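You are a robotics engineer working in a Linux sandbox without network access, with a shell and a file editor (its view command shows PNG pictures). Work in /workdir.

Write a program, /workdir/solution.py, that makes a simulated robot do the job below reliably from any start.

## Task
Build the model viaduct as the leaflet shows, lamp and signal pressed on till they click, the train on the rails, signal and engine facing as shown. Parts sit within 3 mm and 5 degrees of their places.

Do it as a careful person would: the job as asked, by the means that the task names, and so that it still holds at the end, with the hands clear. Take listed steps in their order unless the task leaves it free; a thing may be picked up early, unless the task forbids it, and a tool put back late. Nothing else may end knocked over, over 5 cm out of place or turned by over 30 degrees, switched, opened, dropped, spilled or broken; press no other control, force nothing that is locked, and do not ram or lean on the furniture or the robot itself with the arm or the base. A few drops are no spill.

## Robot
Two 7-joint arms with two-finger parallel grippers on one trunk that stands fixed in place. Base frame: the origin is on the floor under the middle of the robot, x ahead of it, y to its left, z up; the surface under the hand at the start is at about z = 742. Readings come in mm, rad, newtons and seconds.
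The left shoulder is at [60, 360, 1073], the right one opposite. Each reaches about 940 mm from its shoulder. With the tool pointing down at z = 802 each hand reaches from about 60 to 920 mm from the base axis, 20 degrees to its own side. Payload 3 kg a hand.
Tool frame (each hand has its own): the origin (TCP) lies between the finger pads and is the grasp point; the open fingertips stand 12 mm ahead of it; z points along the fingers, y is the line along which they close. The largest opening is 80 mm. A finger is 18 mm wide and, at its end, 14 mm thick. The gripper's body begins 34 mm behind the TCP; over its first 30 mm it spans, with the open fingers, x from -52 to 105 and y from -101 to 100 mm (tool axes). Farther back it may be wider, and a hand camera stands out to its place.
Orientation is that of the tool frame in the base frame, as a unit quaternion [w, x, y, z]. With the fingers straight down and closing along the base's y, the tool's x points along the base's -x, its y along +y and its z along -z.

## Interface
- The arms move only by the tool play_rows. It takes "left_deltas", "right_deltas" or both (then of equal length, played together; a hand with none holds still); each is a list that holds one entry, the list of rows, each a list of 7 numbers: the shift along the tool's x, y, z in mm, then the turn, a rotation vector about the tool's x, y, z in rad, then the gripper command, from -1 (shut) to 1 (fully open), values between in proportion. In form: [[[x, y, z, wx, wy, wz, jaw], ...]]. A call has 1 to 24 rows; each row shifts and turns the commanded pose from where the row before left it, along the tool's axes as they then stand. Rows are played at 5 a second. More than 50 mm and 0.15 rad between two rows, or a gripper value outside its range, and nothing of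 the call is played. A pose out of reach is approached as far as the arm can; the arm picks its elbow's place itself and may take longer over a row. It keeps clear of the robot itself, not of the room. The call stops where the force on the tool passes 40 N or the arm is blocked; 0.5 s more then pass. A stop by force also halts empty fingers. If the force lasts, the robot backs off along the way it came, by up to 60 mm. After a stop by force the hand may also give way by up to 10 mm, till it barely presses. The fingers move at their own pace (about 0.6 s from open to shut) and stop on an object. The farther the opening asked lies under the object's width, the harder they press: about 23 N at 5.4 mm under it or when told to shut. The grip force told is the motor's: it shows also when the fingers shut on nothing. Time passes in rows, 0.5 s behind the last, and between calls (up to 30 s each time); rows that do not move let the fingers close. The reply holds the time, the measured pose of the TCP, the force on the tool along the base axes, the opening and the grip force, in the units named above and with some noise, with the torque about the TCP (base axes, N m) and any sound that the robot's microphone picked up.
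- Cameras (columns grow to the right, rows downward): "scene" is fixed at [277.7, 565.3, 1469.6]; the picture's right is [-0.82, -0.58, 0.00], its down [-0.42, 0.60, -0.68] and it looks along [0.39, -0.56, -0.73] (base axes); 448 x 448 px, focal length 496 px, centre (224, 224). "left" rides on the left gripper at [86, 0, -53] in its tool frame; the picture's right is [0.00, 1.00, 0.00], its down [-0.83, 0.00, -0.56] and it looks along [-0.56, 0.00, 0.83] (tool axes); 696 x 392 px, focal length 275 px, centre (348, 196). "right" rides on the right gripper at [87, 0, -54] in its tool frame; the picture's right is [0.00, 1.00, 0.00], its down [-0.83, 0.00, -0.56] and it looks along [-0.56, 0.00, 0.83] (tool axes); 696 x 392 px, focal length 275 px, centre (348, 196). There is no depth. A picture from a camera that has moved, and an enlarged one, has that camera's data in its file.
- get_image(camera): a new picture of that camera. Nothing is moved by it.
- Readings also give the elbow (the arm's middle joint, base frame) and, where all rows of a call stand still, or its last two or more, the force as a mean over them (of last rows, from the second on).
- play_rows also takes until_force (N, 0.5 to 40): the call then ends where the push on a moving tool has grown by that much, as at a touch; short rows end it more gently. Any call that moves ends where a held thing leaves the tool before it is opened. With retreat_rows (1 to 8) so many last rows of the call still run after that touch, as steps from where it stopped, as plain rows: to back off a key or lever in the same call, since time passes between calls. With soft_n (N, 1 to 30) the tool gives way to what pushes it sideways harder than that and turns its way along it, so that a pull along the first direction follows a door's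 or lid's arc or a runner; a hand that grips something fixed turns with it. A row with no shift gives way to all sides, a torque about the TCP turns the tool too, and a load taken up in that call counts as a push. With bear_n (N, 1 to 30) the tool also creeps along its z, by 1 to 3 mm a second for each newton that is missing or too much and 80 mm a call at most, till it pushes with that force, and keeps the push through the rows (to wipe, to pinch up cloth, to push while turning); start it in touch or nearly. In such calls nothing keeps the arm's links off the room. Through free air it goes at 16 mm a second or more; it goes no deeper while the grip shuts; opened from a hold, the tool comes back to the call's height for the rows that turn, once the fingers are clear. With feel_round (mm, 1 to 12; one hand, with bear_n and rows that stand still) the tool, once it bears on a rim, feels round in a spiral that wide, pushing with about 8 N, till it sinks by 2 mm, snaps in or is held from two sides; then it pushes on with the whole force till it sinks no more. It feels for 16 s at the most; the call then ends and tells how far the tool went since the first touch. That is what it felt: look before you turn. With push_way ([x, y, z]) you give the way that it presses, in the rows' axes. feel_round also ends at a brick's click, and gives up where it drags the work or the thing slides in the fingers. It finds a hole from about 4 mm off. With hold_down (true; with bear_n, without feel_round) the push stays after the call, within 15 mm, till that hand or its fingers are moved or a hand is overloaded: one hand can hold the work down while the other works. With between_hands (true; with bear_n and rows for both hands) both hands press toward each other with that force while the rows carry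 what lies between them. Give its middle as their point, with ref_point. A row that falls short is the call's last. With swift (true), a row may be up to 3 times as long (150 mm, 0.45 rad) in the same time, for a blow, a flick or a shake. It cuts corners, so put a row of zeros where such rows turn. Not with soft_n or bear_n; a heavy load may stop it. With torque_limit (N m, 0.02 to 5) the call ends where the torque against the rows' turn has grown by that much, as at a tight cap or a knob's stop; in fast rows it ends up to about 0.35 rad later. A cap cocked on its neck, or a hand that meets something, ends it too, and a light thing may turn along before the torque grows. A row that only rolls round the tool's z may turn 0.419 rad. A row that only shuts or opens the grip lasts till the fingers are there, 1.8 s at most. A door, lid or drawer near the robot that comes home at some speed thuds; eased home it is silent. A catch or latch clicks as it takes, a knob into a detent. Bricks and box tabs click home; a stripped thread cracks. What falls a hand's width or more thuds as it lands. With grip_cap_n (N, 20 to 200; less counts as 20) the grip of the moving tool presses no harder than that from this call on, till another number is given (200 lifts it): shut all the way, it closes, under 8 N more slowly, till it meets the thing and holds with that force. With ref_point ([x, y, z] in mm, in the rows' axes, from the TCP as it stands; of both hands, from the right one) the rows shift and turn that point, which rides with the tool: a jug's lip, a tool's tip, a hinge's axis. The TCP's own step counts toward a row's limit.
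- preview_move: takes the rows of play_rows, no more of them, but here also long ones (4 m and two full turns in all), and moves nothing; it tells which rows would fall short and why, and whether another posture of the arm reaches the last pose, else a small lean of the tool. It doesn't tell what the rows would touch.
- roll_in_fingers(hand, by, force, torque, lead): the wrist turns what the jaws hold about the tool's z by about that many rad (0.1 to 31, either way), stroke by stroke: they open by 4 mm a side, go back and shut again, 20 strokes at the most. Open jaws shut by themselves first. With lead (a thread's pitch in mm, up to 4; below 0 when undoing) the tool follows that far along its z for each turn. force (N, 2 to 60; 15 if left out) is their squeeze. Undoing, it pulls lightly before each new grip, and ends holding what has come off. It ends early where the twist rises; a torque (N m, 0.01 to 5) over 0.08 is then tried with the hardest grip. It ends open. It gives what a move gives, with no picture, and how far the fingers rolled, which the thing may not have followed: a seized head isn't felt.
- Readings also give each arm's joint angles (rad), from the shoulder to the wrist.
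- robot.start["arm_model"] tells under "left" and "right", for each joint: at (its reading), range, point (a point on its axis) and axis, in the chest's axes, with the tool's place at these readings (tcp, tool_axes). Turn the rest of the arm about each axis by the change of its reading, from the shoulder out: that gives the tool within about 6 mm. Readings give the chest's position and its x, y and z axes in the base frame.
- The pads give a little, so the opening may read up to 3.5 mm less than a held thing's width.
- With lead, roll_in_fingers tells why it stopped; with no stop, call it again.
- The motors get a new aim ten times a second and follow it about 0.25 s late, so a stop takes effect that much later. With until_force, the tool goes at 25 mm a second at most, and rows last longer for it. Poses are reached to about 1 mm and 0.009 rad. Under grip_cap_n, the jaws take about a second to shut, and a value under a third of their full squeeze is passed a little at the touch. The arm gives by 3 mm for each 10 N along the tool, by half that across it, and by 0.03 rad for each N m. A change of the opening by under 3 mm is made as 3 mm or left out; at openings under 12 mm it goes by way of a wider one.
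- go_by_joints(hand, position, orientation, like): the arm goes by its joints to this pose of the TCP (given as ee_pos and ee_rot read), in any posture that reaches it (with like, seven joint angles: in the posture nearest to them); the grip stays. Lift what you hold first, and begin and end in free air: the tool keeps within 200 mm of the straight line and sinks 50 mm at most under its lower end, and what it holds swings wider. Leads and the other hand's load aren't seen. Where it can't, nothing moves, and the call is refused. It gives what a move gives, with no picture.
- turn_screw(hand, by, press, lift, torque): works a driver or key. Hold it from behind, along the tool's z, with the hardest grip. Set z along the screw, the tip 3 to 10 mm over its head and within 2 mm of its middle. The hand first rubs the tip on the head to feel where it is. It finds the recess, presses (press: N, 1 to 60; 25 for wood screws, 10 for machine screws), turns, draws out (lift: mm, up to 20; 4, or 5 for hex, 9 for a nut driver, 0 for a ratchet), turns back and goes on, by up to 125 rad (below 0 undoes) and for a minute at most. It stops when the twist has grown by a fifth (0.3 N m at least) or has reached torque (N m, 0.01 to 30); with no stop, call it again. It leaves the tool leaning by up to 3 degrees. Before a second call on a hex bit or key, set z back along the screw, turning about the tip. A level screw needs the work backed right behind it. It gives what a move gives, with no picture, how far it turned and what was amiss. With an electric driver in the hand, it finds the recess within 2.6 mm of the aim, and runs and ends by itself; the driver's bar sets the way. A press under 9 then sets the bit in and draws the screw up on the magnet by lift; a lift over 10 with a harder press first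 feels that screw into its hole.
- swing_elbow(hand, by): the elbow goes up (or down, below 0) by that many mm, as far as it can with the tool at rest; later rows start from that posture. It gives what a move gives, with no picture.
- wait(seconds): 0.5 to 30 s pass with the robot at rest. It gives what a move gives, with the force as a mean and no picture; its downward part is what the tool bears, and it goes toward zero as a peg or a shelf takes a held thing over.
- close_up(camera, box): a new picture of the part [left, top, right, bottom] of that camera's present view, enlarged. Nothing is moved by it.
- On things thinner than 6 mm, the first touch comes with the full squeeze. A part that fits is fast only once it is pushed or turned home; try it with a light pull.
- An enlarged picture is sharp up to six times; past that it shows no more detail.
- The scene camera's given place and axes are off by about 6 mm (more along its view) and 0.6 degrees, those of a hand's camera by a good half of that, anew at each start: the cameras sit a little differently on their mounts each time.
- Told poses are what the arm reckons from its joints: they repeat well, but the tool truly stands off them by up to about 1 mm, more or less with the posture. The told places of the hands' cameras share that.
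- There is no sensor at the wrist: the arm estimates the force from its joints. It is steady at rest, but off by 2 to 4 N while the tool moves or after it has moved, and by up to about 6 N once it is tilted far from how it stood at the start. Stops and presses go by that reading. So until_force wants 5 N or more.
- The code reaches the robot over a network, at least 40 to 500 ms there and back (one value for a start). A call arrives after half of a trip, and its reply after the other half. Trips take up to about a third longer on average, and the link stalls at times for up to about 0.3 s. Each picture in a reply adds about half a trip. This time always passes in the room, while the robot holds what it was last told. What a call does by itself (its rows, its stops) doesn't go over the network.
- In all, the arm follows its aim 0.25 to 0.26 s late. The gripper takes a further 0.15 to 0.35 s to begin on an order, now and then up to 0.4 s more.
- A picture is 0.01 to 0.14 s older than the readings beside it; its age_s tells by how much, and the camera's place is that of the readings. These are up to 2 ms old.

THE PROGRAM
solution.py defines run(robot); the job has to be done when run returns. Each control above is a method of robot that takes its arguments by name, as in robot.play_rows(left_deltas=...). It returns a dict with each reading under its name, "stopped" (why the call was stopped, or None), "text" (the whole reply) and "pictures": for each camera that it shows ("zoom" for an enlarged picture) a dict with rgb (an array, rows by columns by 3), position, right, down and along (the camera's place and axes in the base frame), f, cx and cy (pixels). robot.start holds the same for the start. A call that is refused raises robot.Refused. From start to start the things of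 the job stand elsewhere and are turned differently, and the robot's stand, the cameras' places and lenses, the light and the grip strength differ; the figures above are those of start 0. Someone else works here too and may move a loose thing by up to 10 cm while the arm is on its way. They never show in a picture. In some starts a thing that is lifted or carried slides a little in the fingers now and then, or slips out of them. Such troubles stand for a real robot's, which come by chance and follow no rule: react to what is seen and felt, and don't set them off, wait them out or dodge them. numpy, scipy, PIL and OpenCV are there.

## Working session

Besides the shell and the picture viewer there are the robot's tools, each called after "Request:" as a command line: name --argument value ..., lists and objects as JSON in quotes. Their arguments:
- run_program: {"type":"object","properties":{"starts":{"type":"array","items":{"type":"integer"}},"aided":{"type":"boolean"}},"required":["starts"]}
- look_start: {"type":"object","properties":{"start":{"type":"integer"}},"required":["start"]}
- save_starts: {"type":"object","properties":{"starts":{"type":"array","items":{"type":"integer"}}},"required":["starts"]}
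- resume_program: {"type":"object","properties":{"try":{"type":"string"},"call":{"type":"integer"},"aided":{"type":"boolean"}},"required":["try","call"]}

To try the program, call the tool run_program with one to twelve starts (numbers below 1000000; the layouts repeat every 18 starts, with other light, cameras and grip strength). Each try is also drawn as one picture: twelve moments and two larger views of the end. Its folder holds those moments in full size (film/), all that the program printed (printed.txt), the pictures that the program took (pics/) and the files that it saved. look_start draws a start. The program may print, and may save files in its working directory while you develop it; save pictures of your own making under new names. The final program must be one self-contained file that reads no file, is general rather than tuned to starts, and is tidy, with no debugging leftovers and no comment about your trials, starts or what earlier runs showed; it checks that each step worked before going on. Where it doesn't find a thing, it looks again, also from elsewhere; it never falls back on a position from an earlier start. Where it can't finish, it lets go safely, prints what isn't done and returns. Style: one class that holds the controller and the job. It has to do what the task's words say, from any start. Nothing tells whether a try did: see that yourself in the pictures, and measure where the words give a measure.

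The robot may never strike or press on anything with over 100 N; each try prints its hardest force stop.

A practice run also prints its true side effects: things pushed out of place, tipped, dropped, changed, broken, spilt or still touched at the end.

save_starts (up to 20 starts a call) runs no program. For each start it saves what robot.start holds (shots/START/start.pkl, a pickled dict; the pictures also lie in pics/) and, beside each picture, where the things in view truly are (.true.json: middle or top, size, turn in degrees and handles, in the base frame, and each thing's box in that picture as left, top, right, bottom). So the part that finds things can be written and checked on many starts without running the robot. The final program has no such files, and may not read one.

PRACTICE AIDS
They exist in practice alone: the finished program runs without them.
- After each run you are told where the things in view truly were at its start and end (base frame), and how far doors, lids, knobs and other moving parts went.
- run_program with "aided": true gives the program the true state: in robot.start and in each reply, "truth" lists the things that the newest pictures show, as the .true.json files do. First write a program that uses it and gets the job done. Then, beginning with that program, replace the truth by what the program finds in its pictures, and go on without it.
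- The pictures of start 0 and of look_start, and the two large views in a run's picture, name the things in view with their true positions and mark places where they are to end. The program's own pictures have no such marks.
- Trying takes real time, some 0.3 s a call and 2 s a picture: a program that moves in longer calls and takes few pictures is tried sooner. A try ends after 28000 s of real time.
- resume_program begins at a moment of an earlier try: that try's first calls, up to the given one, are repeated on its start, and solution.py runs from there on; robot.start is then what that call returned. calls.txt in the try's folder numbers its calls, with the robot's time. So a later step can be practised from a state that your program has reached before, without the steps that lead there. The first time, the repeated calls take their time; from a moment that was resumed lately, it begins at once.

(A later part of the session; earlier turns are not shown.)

```bash
cd /workdir && cat src/00_head.py src/10_solids.py src/20_kit.py
```

```text
"""Builds the model viaduct: finds the parts with the hand cameras and puts them in, step by step."""
from functools import cache, partial
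from itertools import combinations, islice, product
from types import SimpleNamespace

import cv2
import numpy as np
from scipy import ndimage
from scipy.optimize import least_squares
from scipy.spatial import ConvexHull
from scipy.spatial.transform import Rotation

TABLE_Z = 742.0
X, Y, Z = np.eye(3)
ELBOW_UP = np.array([0.0, 0.2, 0.0, 1.9, 0.0, 1.0, 0.0])
STRETCHED_ELBOW = 0.47


# ---------------------------------------------------------------- poses (4 x 4, mm)

def pose(position=(0, 0, 0), rotation=None):
    out = np.eye(4)
    out[:3, 3] = position
    if rotation is not None:
        out[:3, :3] = rotation
    return out


def turn(axis, degrees):
    return Rotation.from_rotvec(np.asarray(axis, float) * np.radians(degrees)).as_matrix()


def inverse(frame):
    return pose(-frame[:3, :3].T @ frame[:3, 3], frame[:3, :3].T)


def apply(frame, points):
    return np.asarray(points, float) @ frame[:3, :3].T + frame[:3, 3]


def shifted(frame, shift):
    return pose(frame[:3, 3] + shift, frame[:3, :3])


def twisted(frame, twist, about):
    """The frame turned by the rotation vector twist[3:] about a point, then shifted by twist[:3]."""
    rotation = Rotation.from_rotvec(twist[3:]).as_matrix()
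    return pose(about + twist[:3] - rotation @ about, rotation) @ frame


def rotation_between(a, b):
    """Rotation vector that takes frame a's axes to frame b's."""
    return Rotation.from_matrix(b[:3, :3] @ a[:3, :3].T).as_rotvec()


def twist_between(a, b):
    """Shift and rotation vector that take frame a to frame b."""
    return np.r_[b[:3, 3] - a[:3, 3], rotation_between(a, b)]


def angle_between(a, b):
    return np.degrees(np.linalg.norm(rotation_between(a, b)))


def unit(vectors):
    return vectors / np.maximum(np.linalg.norm(vectors, axis=-1, keepdims=True), 1e-9)


def upright_like(frame, other):
    """The frame turned about its own z to head the way the other does."""
    x = other[:3, 0] @ frame[:3, :3]
    return frame @ pose(rotation=turn(Z, np.degrees(np.arctan2(x[1], x[0]))))


def nearest_on_way(poses, frame):
    """The pose on the way through the poses that is nearest to the frame."""
    weight = np.repeat([1.0, 30.0], 3)
    candidates = []
    for a, b in zip(poses, poses[1:]):
        row, done = twist_between(a, b) * weight, twist_between(a, frame) * weight
        part = row * np.clip(row @ done / max(row @ row, 1e-9), 0, 1)
        candidates.append((np.linalg.norm(done - part), twisted(a, part / weight, a[:3, 3])))
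    return min(candidates, key=lambda item: item[0])[1]
# ---------------------------------------------------------------- shapes made of convex solids

def solid(points, paint, top=None):
    """Convex hull of the points; 'top' is the paint of the faces that look up."""
    points = np.array(points, float)
    planes = []
    for plane in ConvexHull(points).equations:
        if not any(np.allclose(plane, other, atol=1e-4) for other in planes):
            planes.append(plane)
    planes = np.array(planes)
    on_plane = np.abs(points @ planes[:, :3].T + planes[:, 3]) < 1e-3
    edges = []
    for f, g in combinations(range(len(planes)), 2):
        shared = np.flatnonzero(on_plane[:, f] & on_plane[:, g])
        if len(shared) == 2:
            edges.append((*shared, f, g))
    paints = [top if top and plane[2] > 0.6 else paint for plane in planes]
    return SimpleNamespace(points=points, planes=planes, edges=edges, on_plane=on_plane, paints=paints)


def box(xs, ys, zs, paint, top=None):
    return solid(list(product(xs, ys, zs)), paint, top)


def block(length, width, zs, paint, top=None, at=(0, 0), chamfer=(0, 0)):
    """Upright box about a centre, with its lower and upper edges chamfered."""
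    levels = [(zs[0] + chamfer[0], 0), (zs[1] - chamfer[1], 0)]
    levels += [(z, cut) for z, cut in zip(zs, chamfer) if cut]
    return solid([(at[0] + a * (length / 2 - cut), at[1] + b * (width / 2 - cut), z)
                  for z, cut in levels for a in (-1, 1) for b in (-1, 1)], paint, top)


def lathe(profile, paint, at=(0, 0), sides=8, along_x=False):
    """Body turned from (radius, height) pairs about an upright axis, or about one along x at (y, z)."""
    angles = (np.arange(sides) + 0.5) * 2 * np.pi / sides
    points = np.array([(at[0] + r * np.cos(a), at[1] + r * np.sin(a), h) for r, h in profile for a in angles])
    return solid(points[:, [2, 0, 1]] if along_x else points, paint)


def plate(xs, ys, zs, pockets, paint, top=None):
    """Slab with rectangular holes (x, y, length, width) through it, as a list of boxes."""
    cuts = sorted({*xs, *(x + s * length / 2 for x, _, length, _ in pockets for s in (-1, 1))})
    boxes = []
    for x0, x1 in zip(cuts, cuts[1:]):
        stops = sorted([*ys] + [y + s * width / 2 for x, y, length, width in pockets for s in (-1, 1)
                                if abs((x0 + x1) / 2 - x) < length / 2])
        boxes += [box((x0, x1), span, zs, paint, top) for span in zip(stops[::2], stops[1::2])
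                  if span[1] - span[0] > 0.01]
    return boxes


def stack_planes(solids):
    planes = np.zeros((len(solids), max(len(s.planes) for s in solids), 4))
    planes[..., 3] = -1e6
    for row, s in zip(planes, solids):
        row[:len(s.planes)] = s.planes
    return planes


def clearance(planes, points):
    """Distance of each point from each solid: below zero inside, somewhat too small near corners."""
    flat = planes.reshape(-1, 4)
    return (points @ flat[:, :3].T + flat[:, 3]).reshape(len(points), *planes.shape[:2]).max(2)


def hidden(planes, points, eye, skin=0.25):
    """Which points have a solid between them and the eye."""
    flat = planes.reshape(-1, 4)
    size = (len(points), *planes.shape[:2])
    ray = unit(eye - points)
    height = ((points + skin * ray) @ flat[:, :3].T + flat[:, 3] + 0.02).reshape(size)
    slope = (ray @ flat[:, :3].T).reshape(size)
    crossing = -height / np.where(np.abs(slope) < 1e-9, 1e-9, slope)
    enter = np.where(slope <= -1e-9, crossing, 0).max(2).clip(0)
    leave = np.where(slope > -1e-9, crossing, np.inf).min(2)
    return (enter < np.minimum(leave, np.linalg.norm(eye - points, axis=1)[:, None])).any(1)


def edge_samples(solids, planes, spacing):
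    """Short pieces of the edges that show: middle, half length as a vector, both face normals, crispness."""
    def occupant(points):
        inside = clearance(planes, points) < 0
        return np.where(inside.any(1), inside.argmax(1), -1)

    rows, source = [], []
    for number, s in enumerate(solids):
        for i, j, f, g in s.edges:
            a, b = s.points[i], s.points[j]
            count = max(1, round(np.linalg.norm(b - a) / spacing))
            share = (np.arange(count) + 0.5) / count
            middles = a + np.outer(share, b - a)
            normals = s.planes[[f, g], :3]
            buried, seamless, repainted = np.ones(count, bool), np.zeros(count, bool), np.zeros(count, bool)
            for face, normal, other in ((f, *normals), (g, *normals[::-1])):
                onward = 0.2 * unit(other - normal * (other @ normal))
                covered = occupant(middles - onward + 0.05 * normal) >= 0
                buried &= covered
                beyond = occupant(middles + onward - 0.05 * normal)
                flush = (beyond >= 0) & (occupant(middles + onward + 0.05 * normal) < 0) & ~covered
                for k in np.flatnonzero(flush):
                    neighbour = solids[beyond[k]]
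                    same = neighbour.paints[np.argmax(neighbour.planes[:, :3] @ normal)] == s.paints[face]
                    seamless[k] |= same or beyond[k] < number
                    repainted[k] |= not same
            crisp = 1.0 if s.paints[f] != s.paints[g] else 0.5 * (normals[0] @ normals[1] < 0.5)
            for k in np.flatnonzero(~buried & ~seamless):
                rows.append([*middles[k], *(b - a) * 0.42 / count, *normals.ravel(), max(crisp, repainted[k])])
                source.append((number, i, j, share[k]))
    rows = np.array(rows)
    return SimpleNamespace(points=rows[:, :3], half=rows[:, 3:6], normals=rows[:, 6:12].reshape(-1, 2, 3),
                           crisp=rows[:, 12], source=source)


def face_samples(solids, planes, spacing):
    """Evenly strewn points of the outer surface, with normal and paint."""
    random = np.random.default_rng(0)
    points, normals, paints = [], [], []
    for s in solids:
        for f, plane in enumerate(s.planes):
            corners = s.points[s.on_plane[:, f]]
            u = unit(corners[1] - corners[0])
            axes = np.array([u, np.cross(plane[:3], u)])
            flat = (corners - corners[0]) @ axes.T
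            grid = np.array(list(product(*(np.arange(low + spacing * random.random(), high, spacing)
                                           for low, high in zip(flat.min(0), flat.max(0)))))).reshape(-1, 2)
            spots = corners[0] + grid @ axes
            spots = spots[(spots @ s.planes[:, :3].T + s.planes[:, 3]).max(1) < 1e-3]
            spots = spots[clearance(planes, spots + 0.1 * plane[:3]).min(1) > 0]
            points += list(spots)
            normals += [plane[:3]] * len(spots)
            paints += [s.paints[f]] * len(spots)
    return SimpleNamespace(points=np.array(points), normals=np.array(normals), paints=np.array(paints))


def body(solids):
    """Just enough of a shape to block a view or bump into things."""
    corners = np.vstack([s.points for s in solids])
    low, high = corners.min(0), corners.max(0)
    return SimpleNamespace(solids=solids, planes=stack_planes(solids), corners=corners, low=low, high=high,
                           centre=(low + high) / 2, radius=np.linalg.norm(high - low) / 2)


def shape(solids, spacing):
    """A body with samples of its edges and faces, so that it can be fitted to pictures."""
    form = body(solids)
    form.edges = edge_samples(solids, form.planes, spacing)
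    form.faces = face_samples(solids, form.planes, spacing * 0.8)
    form.skin = np.vstack([form.corners, form.edges.points, form.faces.points[::2]])
    form.members = [(form, pose())]
    return form


def assembly(members):
    """Several (shape, pose) pairs as one shape, good for fitting its edges."""
    def gathered(field, moved):
        return np.concatenate([moved(frame, getattr(form.edges, field)) for form, frame in members])

    def turned(frame, vectors):
        return vectors @ frame[:3, :3].T

    edges = SimpleNamespace(points=gathered('points', apply), half=gathered('half', turned),
                            normals=gathered('normals', turned), crisp=gathered('crisp', lambda _, crisp: crisp))
    low, high = edges.points.min(0), edges.points.max(0)
    return SimpleNamespace(edges=edges, members=members, centre=(low + high) / 2, radius=np.linalg.norm(high - low) / 2)


def gap_between(form, frame, cloud, limit):
    """The least distance, up to the limit, from a shape to a cloud of points."""
    local = (cloud - frame[:3, 3]) @ frame[:3, :3]
    for axis in (2, 0, 1):
        local = local[(local[:, axis] > form.low[axis] - limit) & (local[:, axis] < form.high[axis] + limit)]
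    return min(limit, clearance(form.planes, local).min()) if len(local) else limit


def height_over_table(form, frames):
    """The height of a shape's lowest corner, for one pose or an array of them."""
    return (frames[..., 2, :3] @ form.corners.T).min(-1) + frames[..., 2, 3] - TABLE_Z


def farthest_apart(form, a, b):
    """How far any corner of a shape lies apart in two poses."""
    return np.linalg.norm(apply(a, form.corners) - apply(b, form.corners), axis=1).max()


def sits_at(kind, frame, goal):
    """Whether a part sits well within the job's bounds of a pose, or of one that looks the same."""
    if kind.name == 'lamp':
        goal = upright_like(goal, frame)
    near = np.linalg.norm(apply(frame, kind.centre) - apply(goal, kind.centre)) < 2.5
    return near and min(angle_between(frame, goal @ twin) for twin in kind.symmetry) < 4
# ---------------------------------------------------------------- the kit
# Each part's origin is the middle of its underside; x runs along the viaduct and z up.

def base_solids():
    solids = [block(270, 120, (0, 7), 'black'), box((-18, 18), (-60, 60), (7, 8.2), 'water')]
    for side in (-1, 1):
        xs = sorted((18 * side, 135 * side))
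        pockets = [(35 * side, 0, 24.8, 40.8), (107 * side, 0, 28.8, 40.8)] + [(-70, -44, 30.8, 20.8)] * (side < 0)
        solids.append(box(xs, (-60, 60), (7, 10), 'earth', 'cream'))
        solids += plate(xs, (-60, 60), (10, 16), pockets, 'earth', 'grass')
    return solids


def pier_solids():
    return [block(24, 40, (0, 4.8), 'stone', chamfer=(1.2, 0)), block(19.8, 35.8, (4.8, 50), 'brick'),
            block(28, 44, (50, 54), 'stone', 'cream'), *plate((-14, 14), (-22, 22), (54, 59), [(0, 0, 20.8, 36.8)], 'stone')]


def abutment_solids():
    return [block(28, 40, (0, 4.6), 'stone', chamfer=(1.2, 0)), block(23.8, 35.8, (4.6, 50), 'brick'),
            box((-16, 14), (-22, 22), (50, 54), 'stone', 'cream'),
            *plate((-16, 14), (-22, 22), (54, 59), [(-6.9, 0, 11, 36.8)], 'stone'),
            block(13, 35.9, (59, 90), 'brick', at=(5.45, 0)), block(13, 35.9, (90, 94), 'stone', at=(5.45, 0), chamfer=(0, 1.2))]


def hut_solids():
    roof = [(x, y, z) for x in (-15.4, 15.4) for y, z in ((-10.8, 21.3), (10.8, 21.3), (0, 30.2))]
    return [block(30, 20, (0, 5), 'earth', chamfer=(1, 0)), block(29.6, 19.9, (5, 21.3), 'wall'),
            block(5.4, 20.1, (5, 18), 'door'), solid(roof, 'wall', 'slate')]


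def arch_solids():
    solids = [*plate((-34.55, 34.55), (-18, 18), (34.1, 40), [(0, 0, 17.6, 17.6)], 'red')]
    vault = [(25 * np.cos(a), 5 + 25 * np.sin(a)) for a in np.radians(np.linspace(0, 180, 9))]
    for (x0, z0), (x1, z1) in zip(vault, vault[1:]):
        solids.append(solid([(x, y, z) for y in (-17.9, 17.9) for x, low in ((x0, z0), (x1, z1)) for z in (low, 34.1)], 'brick'))
    for side in (-1, 1):
        solids.append(block(9.5, 36, (0, 4.9), 'stone', at=(29.75 * side, 0), chamfer=(1.2, 0)))
        solids.append(block(9.5, 35.8, (4.9, 34.1), 'brick', at=(29.75 * side, 0)))
    return solids


def deck_solids():
    pockets = [(0, 0, 200.8, 25), (0, 21.5, 170.8, 8.6), (0, -21.5, 170.8, 8.6)]
    return [*(block(16, 16, (0, 5), 'stone', at=(x, 0), chamfer=(1.2, 0)) for x in (-70, 0, 70)),
            block(242, 58.2, (5, 11), 'stone', 'cream'), *plate((-121, 121), (-29.1, 29.1), (11, 15), pockets, 'stone'),
            *(lathe([(2.5, 15), (2.5, 20.3), (1.4, 22)], 'brass', (x, 21.5), 12) for x in (-103, 103))]


def track_solids():
    return [block(200, 24.2, (0, 9), 'ballast', chamfer=(1.2, 0)),
            *(block(200, 2.1, (9, 11.5), 'black', 'steel', at=(0, y)) for y in (-8.1, 8.1))]


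def parapet_solids():
    return [block(170, 7.9, (0, 16.4), 'brick', chamfer=(1, 0)), block(170, 8.2, (16.4, 18.4), 'stone')]


def post_foot(paint):
    return [solid(lathe([(7.5, 0), (7.5, 8)], paint).points @ turn(Z, 22.5), paint), lathe([(7.5, 8), (7.5, 13), (2.9, 16)], paint)]


def lamp_solids():
    return [*post_foot('dark green'), lathe([(2.45, 16), (2, 38)], 'dark green'),
            lathe([(2.6, 38), (4.7, 45)], 'glass'), lathe([(5.2, 45), (0.8, 49)], 'dark green')]


def signal_solids():
    return [*post_foot('white'), lathe([(2.45, 16), (2, 51.5)], 'white'), lathe([(2.6, 51.5), (0.3, 55.5)], 'black'),
            box((-15, 2), (-3, -2), (43.4, 48), 'red')]


def wheels(xs):
    return [solid([(x + 6 * np.cos(a), y + side, 6 + 6 * np.sin(a)) for a in np.radians(range(0, 360, 30)) for side in (-1.2, 1.2)], 'black')
            for x in xs for y in (-7.5, 7.5)]


def wagon_solids():
    return [block(43, 23.6, (9, 12), 'black'), block(43.4, 23.6, (12, 25), 'yellow', 'load'), *wheels((-11, 11)),
            *(block(1, 21.5, (7, 11.9), 'red', at=(x, 0)) for x in (-21.6, 21.6))]


def engine_solids():
    roof = [(x, side * y, z) for x in (-26, -9) for side in (-1, 1) for y, z in ((12.5, 36), (6.5, 39))]
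    return [block(52, 24.2, (11, 14), 'black'), box((-25, -10), (-12.3, 12.3), (14, 36), 'green'), solid(roof, 'black'),
            box((-10, 14.2), (-12, 12), (14, 24.6), 'green'), lathe([(7.45, -10), (7.45, 18.2)], 'green', (0, 23.2), 12, True),
            lathe([(7.45, 18.2), (7.45, 24.5)], 'black', (0, 23.2), 12, True),
            lathe([(3.8, 29), (3.8, 33.2), (1.9, 35.2)], 'brass', (4.1, 0)), lathe([(2.2, 29), (2.9, 39)], 'black', (21.4, 0)),
            *(block(1, 22, (8.8, 13.9), 'red', at=(x, 0)) for x in (-26.5, 26.5)), *wheels((-13, 13))]


def resting_poses(form, symmetry):
    """The ways a shape can lie on a flat top, each as a pose with the shape's centre over the origin."""
    hulls = [ConvexHull(s.points) for s in form.solids]
    mass_centre = np.average([h.points.mean(0) for h in hulls], axis=0, weights=[h.volume for h in hulls])
    facets = ConvexHull(form.corners).equations
    heights = -(facets[:, :3] @ mass_centre + facets[:, 3])
    downs = []
    for down in (-Z, X, -X, Y, -Y, Z):
        for _ in range(20):
            down = facets[np.argmax(facets[:, :3] @ down / heights), :3]
        sole = form.corners[form.corners @ down > (form.corners @ down).max() - 0.3]
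        steady = np.ptp(sole, axis=0).max() > 0.25 * np.ptp(form.corners @ down)
        if steady and all(down @ twin[:3, :3] @ other < 0.95 for other in downs for twin in symmetry):
            downs.append(down)
    poses = []
    for down in downs:
        rotation = Rotation.align_vectors([-Z], [down])[0].as_matrix()
        middle = rotation @ form.centre
        poses.append(pose((-middle[0], -middle[1], -(form.corners @ rotation[2]).min()), rotation))
    return poses


def make_kind(name, solids, fold=1, spacing=4.0):
    """A kind of part: its shape, the turns about z that leave it looking the same, and its ways to lie."""
    kind = shape(solids, spacing)
    kind.name = name
    kind.symmetry = [pose(rotation=turn(Z, 360 * i / fold)) for i in range(fold)]
    kind.rests = resting_poses(kind, kind.symmetry)
    return kind


def make_kit():
    kinds = [make_kind('base', base_solids(), spacing=5),
             make_kind('abutment', abutment_solids()), make_kind('pier', pier_solids(), 2),
             make_kind('hut', hut_solids(), 2, 3), make_kind('arch', arch_solids(), 2),
             make_kind('deck', deck_solids()), make_kind('track', track_solids(), 2),
             make_kind('parapet', parapet_solids(), 2), make_kind('lamp', lamp_solids(), 8, 2.5),
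             make_kind('signal', signal_solids(), spacing=2.5), make_kind('wagon', wagon_solids(), 2, 3),
             make_kind('engine', engine_solids(), spacing=3)]
    return {kind.name: kind for kind in kinds}


# The leaflet's steps in their order: the part, its place on the base, and its turn about z there.
STEPS = [('abutment', (-107, 0, 10), 180), ('abutment', (107, 0, 10), 0), ('pier', (-35, 0, 10), 0), ('pier', (35, 0, 10), 0),
         ('hut', (-70, -44, 10), 0), ('arch', (-70, 0, 64), 0), ('arch', (70, 0, 64), 0), ('arch', (0, 0, 64), 0),
         ('deck', (0, 0, 99), 0), ('track', (0, 0, 110), 0), ('parapet', (0, 21.5, 110), 0), ('parapet', (0, -21.5, 110), 0),
         ('lamp', (-103, 21.5, 114), 0), ('signal', (103, 21.5, 114), 0), ('wagon', (-36, 0, 120), 0), ('engine', (36, 0, 120), 0)]
POSTS = ('lamp', 'signal')


# ---------------------------------------------------------------- the hand, in the tool frame

def finger_solids(gap, grown=0.0):
    """Pad, slanting shank and root of both fingers."""
    sections = [(9, [(12, 0, 14.5), (-8, 0, 15.5)]), (10, [(-6, 8, 14.5), (-23, 17, 26.5)]),
                (10.5, [(-23, 10.5, 26.5), (-36, 10.5, 26.5)])]
    return [solid([(a * (half + grown), side * (gap / 2 + y), z + grown * (z > 0)) for a in (-1, 1)
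                   for z, inner, outer in levels for y in (inner - grown, outer + grown)], 'black')
            for side in (-1, 1) for half, levels in sections]


def hand_body_solids():
    """Palm, the box on its back, the camera on its stalk, and the wrist."""
    camera = [(75, -66), (92, -48), (113, -62), (97, -84), (30, -98), (30, -85)]
    return [solid([(a * x, b * y, z) for x, y, z in ((20, 101, -34), (32, 104, -102)) for a in (-1, 1) for b in (-1, 1)], 'white'),
            box((-52, -20), (-17, 17), (-84, -44), 'black'),
            solid([(x, y, z) for x, z in camera for y in (-16, 16)], 'black'),
            lathe([(52, -270), (50, -100)], 'white'), box((0, 80), (-80, 80), (-160, -110), 'white')]


@cache
def fingers(gap, grown=0.0):
    return body(finger_solids(gap, grown))


HAND_BODY = body(hand_body_solids())
```

```bash
cd /workdir && sed -n 1,420p src/60_job.py
```

```text
# ---------------------------------------------------------------- the controller and the job

HANDS = ('left', 'right')
SIDE = {'left': 1, 'right': -1}
BENCH = (340, -620, 1040, 620)
SURE = 0.3
REGRASP_COST = 9.0
PLAY = np.repeat([1.5, 0.01], 3)


class ViaductBuilder:
    """Finds the kit's parts and builds them in. A step that goes amiss raises RuntimeError and is tried anew."""

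    def __init__(self, robot):
        self.robot = robot
        self.reading = start = robot.start
        self.kit = make_kit()
        chest = pose(start['chest position'], np.array(start['chest axes']).T)
        self.arms = {hand: make_arm(start['arm_model'][hand], chest) for hand in HANDS}
        self.aim = {hand: self.tool(hand) for hand in HANDS}
        self.opening = dict.fromkeys(HANDS, 80.0)
        self.mount = {hand: inverse(self.tool(hand)) @ told_camera(start['pictures'][hand]) for hand in HANDS}
        self.mount_error = {hand: pose() for hand in HANDS}
        self.parked = dict.fromkeys(HANDS, False)
        self.load = {}
        self.mat = None
        self.fixtures = np.zeros((0, 3))
        self.base = SimpleNamespace(kind=self.kit['base'], frame=None, slot=None)
        self.parts = [SimpleNamespace(kind=self.kit[name], frame=None, slot=None, last_seen=None, early_moves=0) for name, _, _ in STEPS]
        self.slots = [SimpleNamespace(number=number, kind=self.kit[name], place=pose(at, turn(Z, heading)), part=None)
                      for number, (name, at, heading) in enumerate(STEPS)]

    # ------------------------------------------------------------ what stands where

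    def things(self, but=()):
        """The base and the parts that stand somewhere known, as (shape, pose) pairs."""
        return [(thing.kind, thing.frame) for thing in (self.base, *self.parts)
                if thing.frame is not None and not any(thing is other for other in but)]

    def cloud(self, but=()):
        return np.vstack([self.fixtures, *(apply(frame, kind.skin) for kind, frame in self.things(but))])

    def built(self):
        return [slot for slot in self.slots if slot.part]

    def loose(self, kind=None):
        return [part for part in self.parts if not part.slot and part.frame is not None and (kind is None or part.kind is kind)]

    def lost(self):
        return [part for part in self.parts if part.frame is None and all(part is not load.part for load in self.load.values())]

    def lose(self, part):
        """Notes that a part is not where it was thought to be."""
        self.unseat(part)
        part.last_seen, part.frame = apply(part.frame, part.kind.centre), None

    def unseat(self, part):
        if part.slot:
            part.slot.part = part.slot = None

    def move_model(self, frame):
        self.base.frame = frame
        for slot in self.built():
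            slot.part.frame = frame @ slot.place

    # ------------------------------------------------------------ moving

    def tool(self, hand):
        w, x, y, z = self.reading[hand + '_ee_rot']
        return pose(self.reading[hand + '_ee_pos'], Rotation.from_quat([x, y, z, w]).as_matrix())

    def gap(self, hand):
        return self.reading[hand + '_finger_gap']

    def play(self, hand, poses, **options):
        """Moves the tool through the poses, a row each; gives the reason if it was stopped on the way."""
        self.parked[hand] = False
        for first in range(0, len(poses), 24):
            way = [self.aim[hand], *poses[first:first + 24]]
            rows = [[*twist_between(pose(), inverse(a) @ b).tolist(), self.opening[hand] / 40 - 1] for a, b in zip(way, way[1:])]
            self.reading = self.robot.play_rows(**{hand + '_deltas': [rows]}, **options)
            stopped, tool = self.reading['stopped'], self.tool(hand)
            self.aim[hand] = aim = nearest_on_way(way, tool) if stopped else way[-1]
            note_play(self, hand, rows, options) #D
            miss = twist_between(aim, tool)
            if not options and np.linalg.norm(self.reading[hand + '_force']) < 6:
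                self.aim[hand] = twisted(aim, miss - miss.clip(-PLAY, PLAY) * np.repeat([0.6, 1], 3), aim[:3, 3])
            if not stopped and (np.abs(miss) > 5 * PLAY).any():
                stopped = 'the arm fell short'
            self.check_load(hand)
            if stopped:
                return stopped
        return None

    def check_load(self, hand):
        load = self.load.get(hand)
        if load and self.gap(hand) < max(1.0, load.width - 12):
            del self.load[hand]
            load.part.frame = self.tool(hand) @ load.offset
            self.lose(load.part)
            raise RuntimeError(f'the {load.part.kind.name} slipped out of the fingers')

    def move(self, hand, *targets):
        """Goes slowly and straight through a few poses near to things; any touch is a mishap."""
        stops = [self.aim[hand], *targets]
        stopped = self.play(hand, [tool for a, b in zip(stops, stops[1:]) for tool in line(a, b, 8)], until_force=10)
        if stopped:
            raise RuntimeError('the hand met something')

    def rise(self, hand, height):
        self.play(hand, line(self.aim[hand], shifted(self.aim[hand], height * Z), 10))

    def feel_toward(self, hand, target, force, step):
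        """Goes straight toward a pose till the push grows by the force; tells how many mm it ended above it."""
        self.play(hand, line(self.aim[hand], target, step), until_force=force)
        return self.tool(hand)[2, 3] - target[2, 3]

    def set_jaws(self, hand, opening):
        self.opening[hand] = opening
        self.play(hand, [self.aim[hand]])

    def way_to(self, hand, target, room=0.3):
        carried = [(HAND_BODY, pose()), (fingers(round(max(self.gap(hand), self.opening[hand]))), pose())]
        if hand in self.load:
            carried.append((self.load[hand].part.kind, self.load[hand].offset))
        arm, cloud = self.arms[hand], self.cloud()
        floor = 0 if hand in self.load else 110
        way = find_way(arm, self.aim[hand], target, carried, cloud, room, floor)
        if way is None and solve_arm(arm, [target])[1][0] > 0:
            midway = pose((520, 200 * SIDE[hand], 960), turn(Y, 180))
            legs = [find_way(arm, a, b, carried, cloud, room, floor) for a, b in ((self.aim[hand], midway), (midway, target))]
            way = None if None in legs else legs[0] + legs[1]
        return way

    def go(self, hand, target):
        """Goes to a pose over whatever is in the way, with the other hand out of the way."""
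        self.park(HANDS[1 - HANDS.index(hand)])
        self.travel(hand, target)

    def travel(self, hand, target):
        way = self.way_to(hand, target)
        if way is None:
            raise RuntimeError('there is no clear way for the hand')
        stopped = self.play(hand, way)
        if stopped:
            raise RuntimeError(stopped)

    def park(self, hand):
        if not self.parked[hand]:
            self.travel(hand, pose((380, 480 * SIDE[hand], 1060), turn(Y, 180)))
            self.parked[hand] = True

    # ------------------------------------------------------------ looking

    def look(self, hand, points=None, zoom=1.0):
        """A picture from a hand's camera: its middle enlarged by the zoom, or enlarged to just show the points."""
        full = self.robot.start['pictures'][hand]
        size = np.array(full['rgb'].shape[1::-1], float)
        middle = size / 2
        if points is not None:
            camera = self.tool(hand) @ self.mount[hand] @ self.mount_error[hand]
            pixels = project(SimpleNamespace(camera=camera, f=full['f'], centre=middle), points)[0].clip(0, size)
            zoom = np.clip(min(size / (np.ptp(pixels, axis=0) + 50)), 1, 3.5)
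            middle = ((pixels.min(0) + pixels.max(0)) / 2).clip(size / 2 / zoom, size - size / 2 / zoom)
        if zoom > 1.1:
            frame = np.r_[middle - size / 2 / zoom, middle + size / 2 / zoom].clip(0, np.r_[size, size])
            picture = self.robot.close_up(camera=hand, box=frame.tolist())['pictures']['zoom']
        else:
            picture = self.robot.get_image(camera=hand)['pictures'][hand]
        camera = told_camera(picture)
        held = self.load.get(hand)
        gap = held.width if held else self.gap(hand)
        view = make_view(picture, camera @ self.mount_error[hand], camera @ inverse(self.mount[hand]), gap)
        note_view(self, hand, view, picture, gap) #D
        return view

    def views_from(self, hand, spots, zoom):
        """Pictures from those of the spots (point, heading, slant, distance) that the hand can get to, or nearly."""
        self.park(HANDS[1 - HANDS.index(hand)])
        views = []
        for point, heading, slant, distance in spots:
            targets = (looking_at(point, heading + swing, slant, distance, self.mount[hand]) for swing in (0, 30, -30, 60, -60))
            target = next((target for target in targets if self.way_to(hand, target, 15)), None)
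            if target is not None:
                self.travel(hand, target)
                views.append(self.look(hand, zoom=zoom))
        return views

    def find_bench(self):
        """Finds the mat and, roughly, the base."""
        for hand, x, y in (('left', 680, 0), ('right', 720, 0), ('left', 620, 120), ('right', 620, -120)):
            views = self.views_from(hand, [((x, y, TABLE_Z), 0, 18, 440)], 1)
            layer = cache(partial(plan_layer, views, BENCH))
            found = search(views, layer, BENCH, self.base.kind, self.base.kind.rests[:1], [], count=2)
            sureness, _, frame = max(found, key=lambda item: item[0], default=(0, None, None))
            note('bench', sureness, frame) #D
            if sureness > 0.2:
                self.base.frame = frame
                self.mat = find_mat(layer, BENCH)
                self.fixtures = find_leaflets(layer, BENCH, self.mat)
                return
        raise RuntimeError('the base is nowhere to be seen')

    def sweep(self, hand, swing=0):
        """Pictures from above of the hand's half of the mat, in a near and a far row."""
        near, right, far, left = self.mat
        ys = (right + left) / 2 + SIDE[hand] * np.array([0.04, 0.25, 0.46]) * (left - right)
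        spots = [((near + 55, y, TABLE_Z), swing, 14, 400) for y in ys]
        spots += [((far - 70, y, TABLE_Z), swing + 180, 5, 420) for y in ys[::-1]]
        return self.views_from(hand, spots, 1.7)

    def calibrate_camera(self, hand):
        """Learns from looks at the base how the hand's camera sits on its mount; gives the slanted and the upright ones."""
        for swing in (0, 20, -20):
            spots = [(self.base.frame[:3, 3], SIDE[hand] * heading + swing, slant, distance)
                     for heading, slant, distance in ((0, 34, 330), (-70, 34, 300), (-20, 15, 280), (50, 45, 290))]
            slanted, above = self.views_from(hand, spots, 1.6), self.sweep(hand, swing)
            error, frame, misfit = calibrate(slanted + above, self.base.kind, self.base.frame, (14, 7, 3))
            note('calibrate', hand, len(slanted), len(above), error[:3, 3], misfit, frame) #D
            if misfit < 1.6:
                self.mount_error[hand] = error
                for view in slanted + above:
                    view.camera = view.camera @ error
                self.base.frame = right_way_round(slanted, self.base.kind, frame)
                return slanted, above
            self.find_bench()
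        raise RuntimeError('the base cannot be measured')

    def survey(self):
        self.find_bench()
        slanted, above = (left + right for left, right in zip(*map(self.calibrate_camera, HANDS)))
        layer = cache(partial(plan_layer, above, BENCH))
        self.mat = find_mat(layer, BENCH)
        leaflets = find_leaflets(layer, BENCH, self.mat)
        self.fixtures = leaflets
        self.find_lost(above + slanted, layer, BENCH, usual=True)
        self.find_lost(above + slanted, layer, BENCH)
        self.fixtures = np.vstack([leaflets, find_strangers(above, self.things(), self.mat)])
        note_world(self) #D

    def find_lost(self, views, layer, area, usual=False, level=TABLE_Z):
        """Searches the pictures for the parts whose place is unknown, lying in their usual way or in any."""
        for large in (True, False):
            lost = [part for part in self.lost() if (part.kind.name in ('deck', 'arch', 'track')) == large]
            found = []
            for name in {part.kind.name for part in lost}:
                kind = self.kit[name]
                rests = [rest for rest in kind.rests if not usual or (rest[2, 2] > 0.9) != (name in POSTS)]
                found += search(views, layer, area, kind, rests, self.things(), level, 2 + sum(part.kind is kind for part in lost))
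            for sureness, kind, frame in sorted(found, key=lambda item: -item[0]):
                part = next((part for part in lost if part.kind is kind and part.frame is None), None)
                if part and sureness > SURE and not overlaps(kind, frame, self.things()):
                    part.frame = settle_lengthwise(best_views(views, frame[:3, 3], 4), kind, frame, self.things())[0]
                    note('found', kind.name, sureness, part.frame) #D

    def review(self, views):
        """Checks the model and the loose parts against the pictures, as far as they show them."""
        model = [self.base, *(slot.part for slot in self.built())]
        near = best_views(views, self.base.frame[:3, 3], 4)
        if colour_match(near, self.base.kind, self.base.frame, self.things([self.base]))[1] > 0.3:
            self.measure_model(near, self.slots[0])
        for part in self.loose():
            near, others = best_views(views, apply(part.frame, part.kind.centre)), self.things([part])
            if colour_match(near, part.kind, part.frame, others)[1] > 0.6:
                frame, sureness = settle(near, part.kind, part.frame, others)
                note('review', part.kind.name, sureness, frame) #D
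                if sureness > SURE:
                    part.frame = frame
                else:
                    self.lose(part)

    def look_around(self, spot, swing):
        """Reviews the surroundings of a spot and searches them for lost parts."""
        point = np.r_[spot[:2], TABLE_Z]
        spots = [(point, heading + swing, slant, 360) for heading, slant in ((0, 22), (90, 12), (180, 10))]
        views = self.views_from('left' if point[1] > 0 else 'right', spots, 1.5)
        area = (*(point[:2] - 190), *(point[:2] + 190))
        self.search_in(views, area)

    def search_in(self, views, area):
        self.review(views)
        layer = cache(partial(plan_layer, views, area))
        self.find_lost(views, layer, area, usual=True)
        self.find_lost(views, layer, area)
        for height in [self.base.kind.high[2]] + [slot.place[2, 3] + slot.kind.high[2] for slot in self.built() if slot.number in (5, 9)]:
            self.find_lost(views, layer, area, level=TABLE_Z + height)

    def look_for_lost(self, swing):
        """Looks for each lost part where it was last seen, and if need be all over the bench."""
        for part in self.lost():
            if part.frame is None and part.last_seen is not None:
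                self.look_around(part.last_seen, swing)
        if self.lost():
            self.search_in(self.sweep('left', swing) + self.sweep('right', swing), BENCH)

    def measure_loose(self, hand, part):
        """Takes a close look at a part that lies about; tells by how many mm it was elsewhere than thought."""
        kind, others = part.kind, self.things([part])
        view = self.look(hand, apply(part.frame, kind.corners))
        frame, sureness = settle_lengthwise([view], kind, part.frame, others, loose=3)
        note_fit('loose', view, kind, frame, sureness, part.frame) #D
        if sureness < SURE:
            self.lose(part)
            raise RuntimeError(f'the {kind.name} is not where it was')
        moved = farthest_apart(kind, frame, part.frame)
        part.frame = frame
        return moved

    def measure_load(self, hand, view):
        """Updates how the held part sits in the fingers."""
        load = self.load[hand]
        kind, thought = load.part.kind, view.tool @ load.offset
        frame, sureness = fit_in_hand(view, kind, thought, self.things(), 2.5)
        guesses = [thought]
        if sureness < 1.5 * SURE:
            guesses += [view.tool @ pose(slide * Z, turn(Y, swing)) @ load.offset for slide in (0, 9) for swing in range(-75, 76, 15)]
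        fits = [(frame, sureness), *(fit_in_hand(view, kind, guess, self.things(), 7) for guess in guesses)]
        frame, sureness = max(fits, key=lambda item: item[1] - min(0.25, 0.02 * farthest_apart(kind, item[0], thought)))
        note_fit('load', view, kind, frame, sureness, thought) #D
        if sureness < SURE:
            raise RuntimeError(f'the {kind.name} has shifted in the fingers')
        load.offset = inverse(view.tool) @ frame

    def measure_model(self, views, slot, but=()):
        """Updates the model's pose; gives the slot's pose as told by the parts next to it."""
        members = [(self.base.kind, pose())] + [(other.kind, other.place) for other in self.built() if other is not slot]
        others = self.things([self.base, *(other.part for other in self.built()), *but])
        whole = assembly(members)
        frame = slide_to_edges(views, whole, self.base.frame, others, level_moves(whole, 4), 4)
        frame, support, _ = snap_to_edges(views, whole, frame, others, stiffness_of((3, 3, 1.5), (0.3, 0.3, 2)), spreads=(1.2, 0.6))
        if support < 0.45:
            note_fit('model', views[-1], whole, frame, support, self.base.frame) #D
            raise RuntimeError('the model is not where it was')
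        self.move_model(frame)
        near = [place[2, 3] + form.high[2] > slot.place[2, 3] - 25 for form, place in members]
        others += [(form, frame @ place) for (form, place), close in zip(members, near) if not close]
        supports = assembly([member for member, close in zip(members, near) if close])
        site, support, _ = snap_to_edges(views, supports, frame, others, stiffness_of((0.7, 0.7, 0.5), (0.3, 0.3, 0.5)), spreads=(0.6, 0.3, 0.2))
        note_fit('site', views[-1], supports, site, support, frame) #D
        return site @ slot.place

    # ------------------------------------------------------------ planning

    def cloud_at_turn(self, slot, part):
        """What will stand about the part when the slot's turn has come."""
        earlier = [other for other in self.slots[:slot.number] if not other.part]
        used = [other for other in self.parts if not other.slot and other.kind is not slot.kind
                and any(other.kind is step.kind for step in earlier)]
        return np.vstack([self.cloud([part, *used]), *(apply(self.base.frame @ step.place, step.kind.skin) for step in earlier)])

    def free_spots(self, kind, cloud):
        """Level spots, on the mat or before it, with much room about them, the best first."""
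        near, right, far, left = self.mat
        spots = [np.array([x, y, TABLE_Z - 2 * (x < near)]) for x in np.arange(near - 115, far - 40, 25) for y in range(-330, 331, 30)
                 if (abs(x - near) > kind.radius or kind.radius > 70) and right + 40 < y < left - 70 - kind.radius and 375 < x < 720]
        cloud = cloud[::5]

        def worth(spot):
            room = (np.linalg.norm(cloud[:, :2] - spot[:2], axis=1) - 0.9 * (cloud[:, 2] - TABLE_Z).clip(0, 80)).min()
            return min(room, 50 + kind.radius) - 0.12 * np.linalg.norm(spot[:2] - (520, 0))

        chosen = []
        for spot in sorted(spots, key=worth, reverse=True):
            if all(np.linalg.norm(spot - other) > 90 for other in chosen):
                chosen.append(spot)
        return chosen[:3]

    def plan(self, part, slot, spot=None, early=False):
        """The best next move of a part toward a slot, by way of the spot if need be; an early move ends at the spot."""
        kind, arms = part.kind, list(self.arms.values())
        now, later = self.cloud([part]), self.cloud_at_turn(slot, part)
        grasps = grasps_of(kind, part.frame)
        own = np.array([grasp.cost for grasp in grasps])
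        take = grasp_costs(arms, kind, part.frame, grasps, now) + own
        if not np.isfinite(take.min()):
            return None
        twins = kind.symmetry if kind.name != 'lamp' else [pose()]
        ends = [self.base.frame @ slot.place @ twin for twin in twins]
        unfit = [0 if grasp.from_top or kind.name not in POSTS else np.inf for grasp in grasps]
        leave = np.array([1.5 * grasp_costs(arms, kind, end, grasps, later) + unfit for end in ends])
        if spot is not None:
            cloud = np.vstack([now, later]) if early else now
            stages = stages_at(spot, kind, part.frame, cloud)
            between = np.array([grasp_costs(arms, kind, stage, grasps, cloud) for stage in stages]).reshape(-1, *take.shape)
            direct = leave
            for _ in range(3):
                onward = (between + own + np.minimum(leave.min(0), 4 * REGRASP_COST)).min((1, 2), keepdims=True)
                leave = np.concatenate([direct, between + onward + REGRASP_COST])
            ends += stages
        leave[:early * len(twins)] = np.inf
        total = leave + take
        end, hand, grasp = np.unravel_index(total.argmin(), total.shape)
        if not np.isfinite(total.min()):
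            return None
        return SimpleNamespace(cost=total.min(), part=part, slot=slot, early=early, hand=HANDS[hand], grasp=grasps[grasp],
                               end=ends[end], twin=twins[end] if end < len(twins) else None)

    def best_plan(self, parts, slot, early=False):
        """The cheapest next move of any of the parts toward the slot; None if none of them can be taken."""
        plans = [] if early else list(filter(None, (self.plan(part, slot) for part in parts)))
        for part in parts:
            if not plans or min(plan.cost for plan in plans) > REGRASP_COST + 5:
                for spot in self.free_spots(part.kind, np.vstack([self.cloud([part]), self.cloud_at_turn(slot, part)])):
                    plans += filter(None, [self.plan(part, slot, spot, early)])
                    if plans and plans[-1].cost < REGRASP_COST * (3.5 if slot.kind.name in POSTS else 2.2):
                        break
        return min(plans, key=lambda plan: plan.cost, default=None)

    def cheapest_take(self, part, cloud):
        grasps = grasps_of(part.kind, part.frame)
        return (grasp_costs(list(self.arms.values()), part.kind, part.frame, grasps, cloud) + [grasp.cost for grasp in grasps]).min()

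    def last_slot_for(self, part):
        return [slot for slot in self.slots if slot.kind is part.kind and not slot.part][-1]

    def next_move(self, slot):
        """First any part that the growing model would shut in, else the slot's own part, else one that lies in its way."""
        for part in self.loose():
            own = self.last_slot_for(part)
            if own.kind is not slot.kind and part.early_moves < 3 and np.linalg.norm(part.frame[:2, 3] - self.base.frame[:2, 3]) < 330:
```

```bash
cd /workdir && sed -n 420,640p src/60_job.py
```

```text
            if own.kind is not slot.kind and part.early_moves < 3 and np.linalg.norm(part.frame[:2, 3] - self.base.frame[:2, 3]) < 330:
                later = self.cheapest_take(part, self.cloud_at_turn(own, part))
                if later > 6 and self.cheapest_take(part, self.cloud([part])) < later - 2:
                    plan = self.best_plan([part], own, early=True)
                    if plan:
                        return plan
        parts, goal = self.loose(slot.kind), self.base.frame @ slot.place
        for part in self.loose():
            if gap_between(slot.kind, goal, apply(part.frame, part.kind.skin), 3) < 3:
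                plan = self.best_plan([part], slot if part.kind is slot.kind else self.last_slot_for(part), part.kind is not slot.kind)
                if plan:
                    return plan
                raise RuntimeError(f'the {part.kind.name} is in the way')
        plan = self.best_plan(parts, slot)
        neighbours = sorted((np.linalg.norm(other.frame[:2, 3] - part.frame[:2, 3]) - other.kind.radius, i)
                            for part in parts for i, other in enumerate(self.loose()) if other is not part)
        for distance, i in neighbours:
            if plan is None and distance < 130 and self.loose()[i].early_moves < 3:
                plan = self.best_plan([self.loose()[i]], self.last_slot_for(self.loose()[i]), early=True)
        if plan is None:
            raise RuntimeError(f'there is no way to take the {slot.kind.name} to its place')
        return plan

    # ------------------------------------------------------------ handling

    def take(self, plan):
        """Goes over the part, looks again, and grips and lifts it; gives the plan as it then stands."""
        part = plan.part
        for _ in range(4):
            note_plan(plan) #D
            hand, grasp = plan.hand, plan.grasp
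            if abs(self.opening[hand] - grasp.opening) > 1:
                self.set_jaws(hand, grasp.opening)
            self.go(hand, shifted(part.frame @ grasp.frame, 50 * Z))
            if self.measure_loose(hand, part) < 5:
                break
            plan = self.best_plan([part], plan.slot, plan.early)
            if plan is None:
                raise RuntimeError(f'the {part.kind.name} cannot be taken where it now lies')
        else:
            raise RuntimeError(f'the {part.kind.name} does not keep still')
        target = part.frame @ grasp.frame
        self.move(hand, shifted(target, 35 * Z))
        if self.feel_toward(hand, target, 7, 5) > 2:
            raise RuntimeError(f'the fingers met something on their way to the {part.kind.name}')
        self.set_jaws(hand, 0)
        if abs(self.gap(hand) + 1 - grasp.width) > 3.5:
            raise RuntimeError(f'the fingers missed the {part.kind.name}')
        part.frame = None
        off_centre = twist_between(pose(), inverse(self.tool(hand)) @ target) * (1, 0, 1, 0, 1, 0)
        self.load[hand] = SimpleNamespace(part=part, width=grasp.width, opening=grasp.opening,
                                          offset=twisted(inverse(grasp.frame), off_centre, np.zeros(3)))
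        self.rise(hand, 25)
        return plan

    def look_at_load(self, hand, around=()):
        """Measures the held part; gives the picture, in which that part now counts as blocking the view."""
        load = self.load[hand]
        view = self.look(hand, np.vstack([apply(self.tool(hand) @ load.offset, load.part.kind.corners), *around]))
        self.measure_load(hand, view)
        view.blockers.append((load.part.kind, view.tool @ load.offset))
        return view

    def release(self, hand):
        load = self.load.pop(hand)
        load.part.frame = self.tool(hand) @ load.offset
        self.set_jaws(hand, load.opening)
        self.rise(hand, 45)

    def set_down(self, hand, frame):
        """Leaves the held part on the table."""
        load = self.load[hand]
        self.go(hand, shifted(frame @ inverse(load.offset), 25 * Z))
        self.look_at_load(hand)
        target = frame @ inverse(load.offset)
        self.move(hand, shifted(target, 8 * Z))
        self.feel_toward(hand, shifted(target, -2.5 * Z), 5, 1.5)
        self.release(hand)

    def line_up(self, hand, slot, twin, views, height):
        """Brings the held part to a height just over its slot; gives the tool's pose that seats it."""
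        load = self.load[hand]
        goal = self.base.frame @ slot.place @ twin
        for _ in range(4):
            target = shifted(goal @ inverse(load.offset), height * Z)
            self.move(hand, shifted(target, max(0, self.aim[hand][2, 3] - target[2, 3] - 8) * Z), target)
            view = self.look_at_load(hand, [apply(goal, slot.kind.corners) + spread for spread in 25 * np.r_[[X, Y, -X, -Y, -Z]]])
            held = view.tool @ load.offset
            goal = self.measure_model([*views, view], slot) @ twin
            if slot.kind.name == 'lamp':
                goal = upright_like(goal, held)
            miss = farthest_apart(slot.kind, shifted(goal, height * Z), held)
            note('miss', miss) #D
            if miss < 2.5:
                return goal @ inverse(held) @ self.aim[hand]
        raise RuntimeError(f'the {slot.kind.name} will not line up')

    def seat(self, hand, slot, twin, views, height):
        """Lowers the held part into its slot from a height at which it is clear of the model; tells whether it went in."""
        target = self.line_up(hand, slot, twin, views, height)
        self.move(hand, shifted(target, (height - 1.5) * Z))
        if slot.kind.name in POSTS:
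            return self.press_on(hand, target)
        return self.feel_toward(hand, shifted(target, -2.5 * Z), 7, 1.5) < 2.5 + 2

    def build_in(self, hand, slot, twin):
        """Carries the held part to its slot, seats it and lets go."""
        load, cloud = self.load[hand], self.cloud()
        goal = self.base.frame @ slot.place @ twin
        height = next((rise for rise in range(11, 60, 2) if gap_between(slot.kind, shifted(goal, rise * Z), cloud, 4) >= 4), 60)
        over = shifted(goal @ inverse(load.offset), (height + 18) * Z)
        beside = [shifted(over, side * 55 * over[:3, 1]) for side in (1, -1)]
        beside.sort(key=lambda tool: np.linalg.norm(tool[:2, 3] - (60, 360 * SIDE[hand])))
        self.go(hand, next((tool for tool in beside if self.way_to(hand, tool, 10)), over))
        views = [self.look_at_load(hand, [apply(goal, 1.5 * slot.kind.corners) - 40 * Z])]
        self.go(hand, shifted(self.measure_model(views, slot) @ twin @ inverse(load.offset), (height + 12) * Z))
        for _ in range(3):
            if self.seat(hand, slot, twin, views, height):
                self.release(hand)
                return self.check_built_in(hand, slot, load.part)
            self.rise(hand, height)
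        raise RuntimeError(f'the {slot.kind.name} does not go in')

    def press_on(self, hand, target):
        """Presses a post on to its stud; tells whether it clicked."""
        self.feel_toward(hand, shifted(target, -12 * Z), 35, 1.2)
        return 'click' in self.reading['text']

    def check_built_in(self, hand, slot, part):
        kind = slot.kind
        view = self.look(hand, apply(part.frame, 1.6 * kind.corners - 0.6 * kind.centre))
        view.blockers.append((kind, part.frame))
        goal = self.measure_model([view], slot, [part])
        view.blockers.pop()
        frame, sureness = settle([view], kind, part.frame, self.things([part]), 2.5, loose=3)
        note_fit('built', view, kind, frame, sureness, min((goal @ twin for twin in kind.symmetry), key=partial(angle_between, frame))) #D
        part.frame = frame
        if sureness < SURE:
            self.lose(part)
        if sureness < SURE or not sits_at(kind, frame, goal):
            raise RuntimeError(f'the {kind.name} does not sit right')
        slot.part, part.slot, part.frame = part, slot, self.base.frame @ slot.place

    # ------------------------------------------------------------ the job

    def advance(self, slot):
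        """Moves a part into the slot, or a stage nearer to it."""
        plan = self.take(self.next_move(slot))
        plan.part.early_moves += plan.early
        if plan.twin is None:
            self.set_down(plan.hand, plan.end)
        else:
            self.build_in(plan.hand, slot, plan.twin)

    def put_away(self, hand):
        """Gets rid of the held part on a free spot, however it sits in the fingers."""
        load = self.load[hand]
        kind, cloud = load.part.kind, self.cloud()
        grasp = SimpleNamespace(frame=inverse(load.offset), opening=load.opening)
        stages = [stage for spot in self.free_spots(kind, cloud) for stage in stages_at(spot, kind, self.tool(hand) @ load.offset, cloud)]
        costs = [grasp_costs([self.arms[hand]], kind, stage, [grasp], cloud)[0, 0] for stage in stages]
        target = stages[np.argmin(costs)] @ grasp.frame
        self.go(hand, shifted(target, 45 * Z))
        spare = min(height_over_table(form, target) for form in (HAND_BODY, fingers(load.opening)))
        self.feel_toward(hand, shifted(target, -min(spare, 20) * Z), 6, 3)
        self.release(hand)
        self.lose(load.part)

    def withdraw(self):
        """Frees the hands from whatever they touch or hold."""
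        for hand in HANDS:
            if hand not in self.load and self.opening[hand] == 0:
                self.set_jaws(hand, min(80, self.gap(hand) + 9))
            if self.aim[hand][2, 3] < TABLE_Z + 200:
                self.rise(hand, 45)
            if hand in self.load:
                self.put_away(hand)

    def fill(self, slot):
        """Works on a slot till its part sits in it; after a mishap it clears up and looks again first."""
        mishaps, spot = 0, None
        for _ in range(20):
            if slot.part:
                return
            try:
                if spot is not None:
                    self.withdraw()
                    if all(part.last_seen is None for part in self.lost()):
                        self.look_around(spot, 25 * mishaps - 25)
                    spot = None
                if any(part.kind is slot.kind or part.last_seen is not None for part in self.lost()):
                    self.look_for_lost(25 * mishaps - 25)
                note_state(self) #D
                self.advance(slot)
            except RuntimeError as mishap:
                note('MISHAP', mishap) #D
                mishaps += 1
                spot = min((self.tool(hand)[:3, 3] for hand in HANDS), key=lambda position: position[2])
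                if mishaps > 7:
                    raise
        raise RuntimeError(f'the {slot.kind.name} gets no nearer to its place')

    def run(self):
        try:
            self.survey()
            for slot in self.slots:
                self.fill(slot)
        except RuntimeError as mishap:
            print(f'Gave up: {mishap}. Not built in:', ', '.join(slot.kind.name for slot in self.slots if not slot.part))
            self.withdraw()
        for hand in HANDS:
            self.park(hand)


def run(robot):
    ViaductBuilder(robot).run()
```

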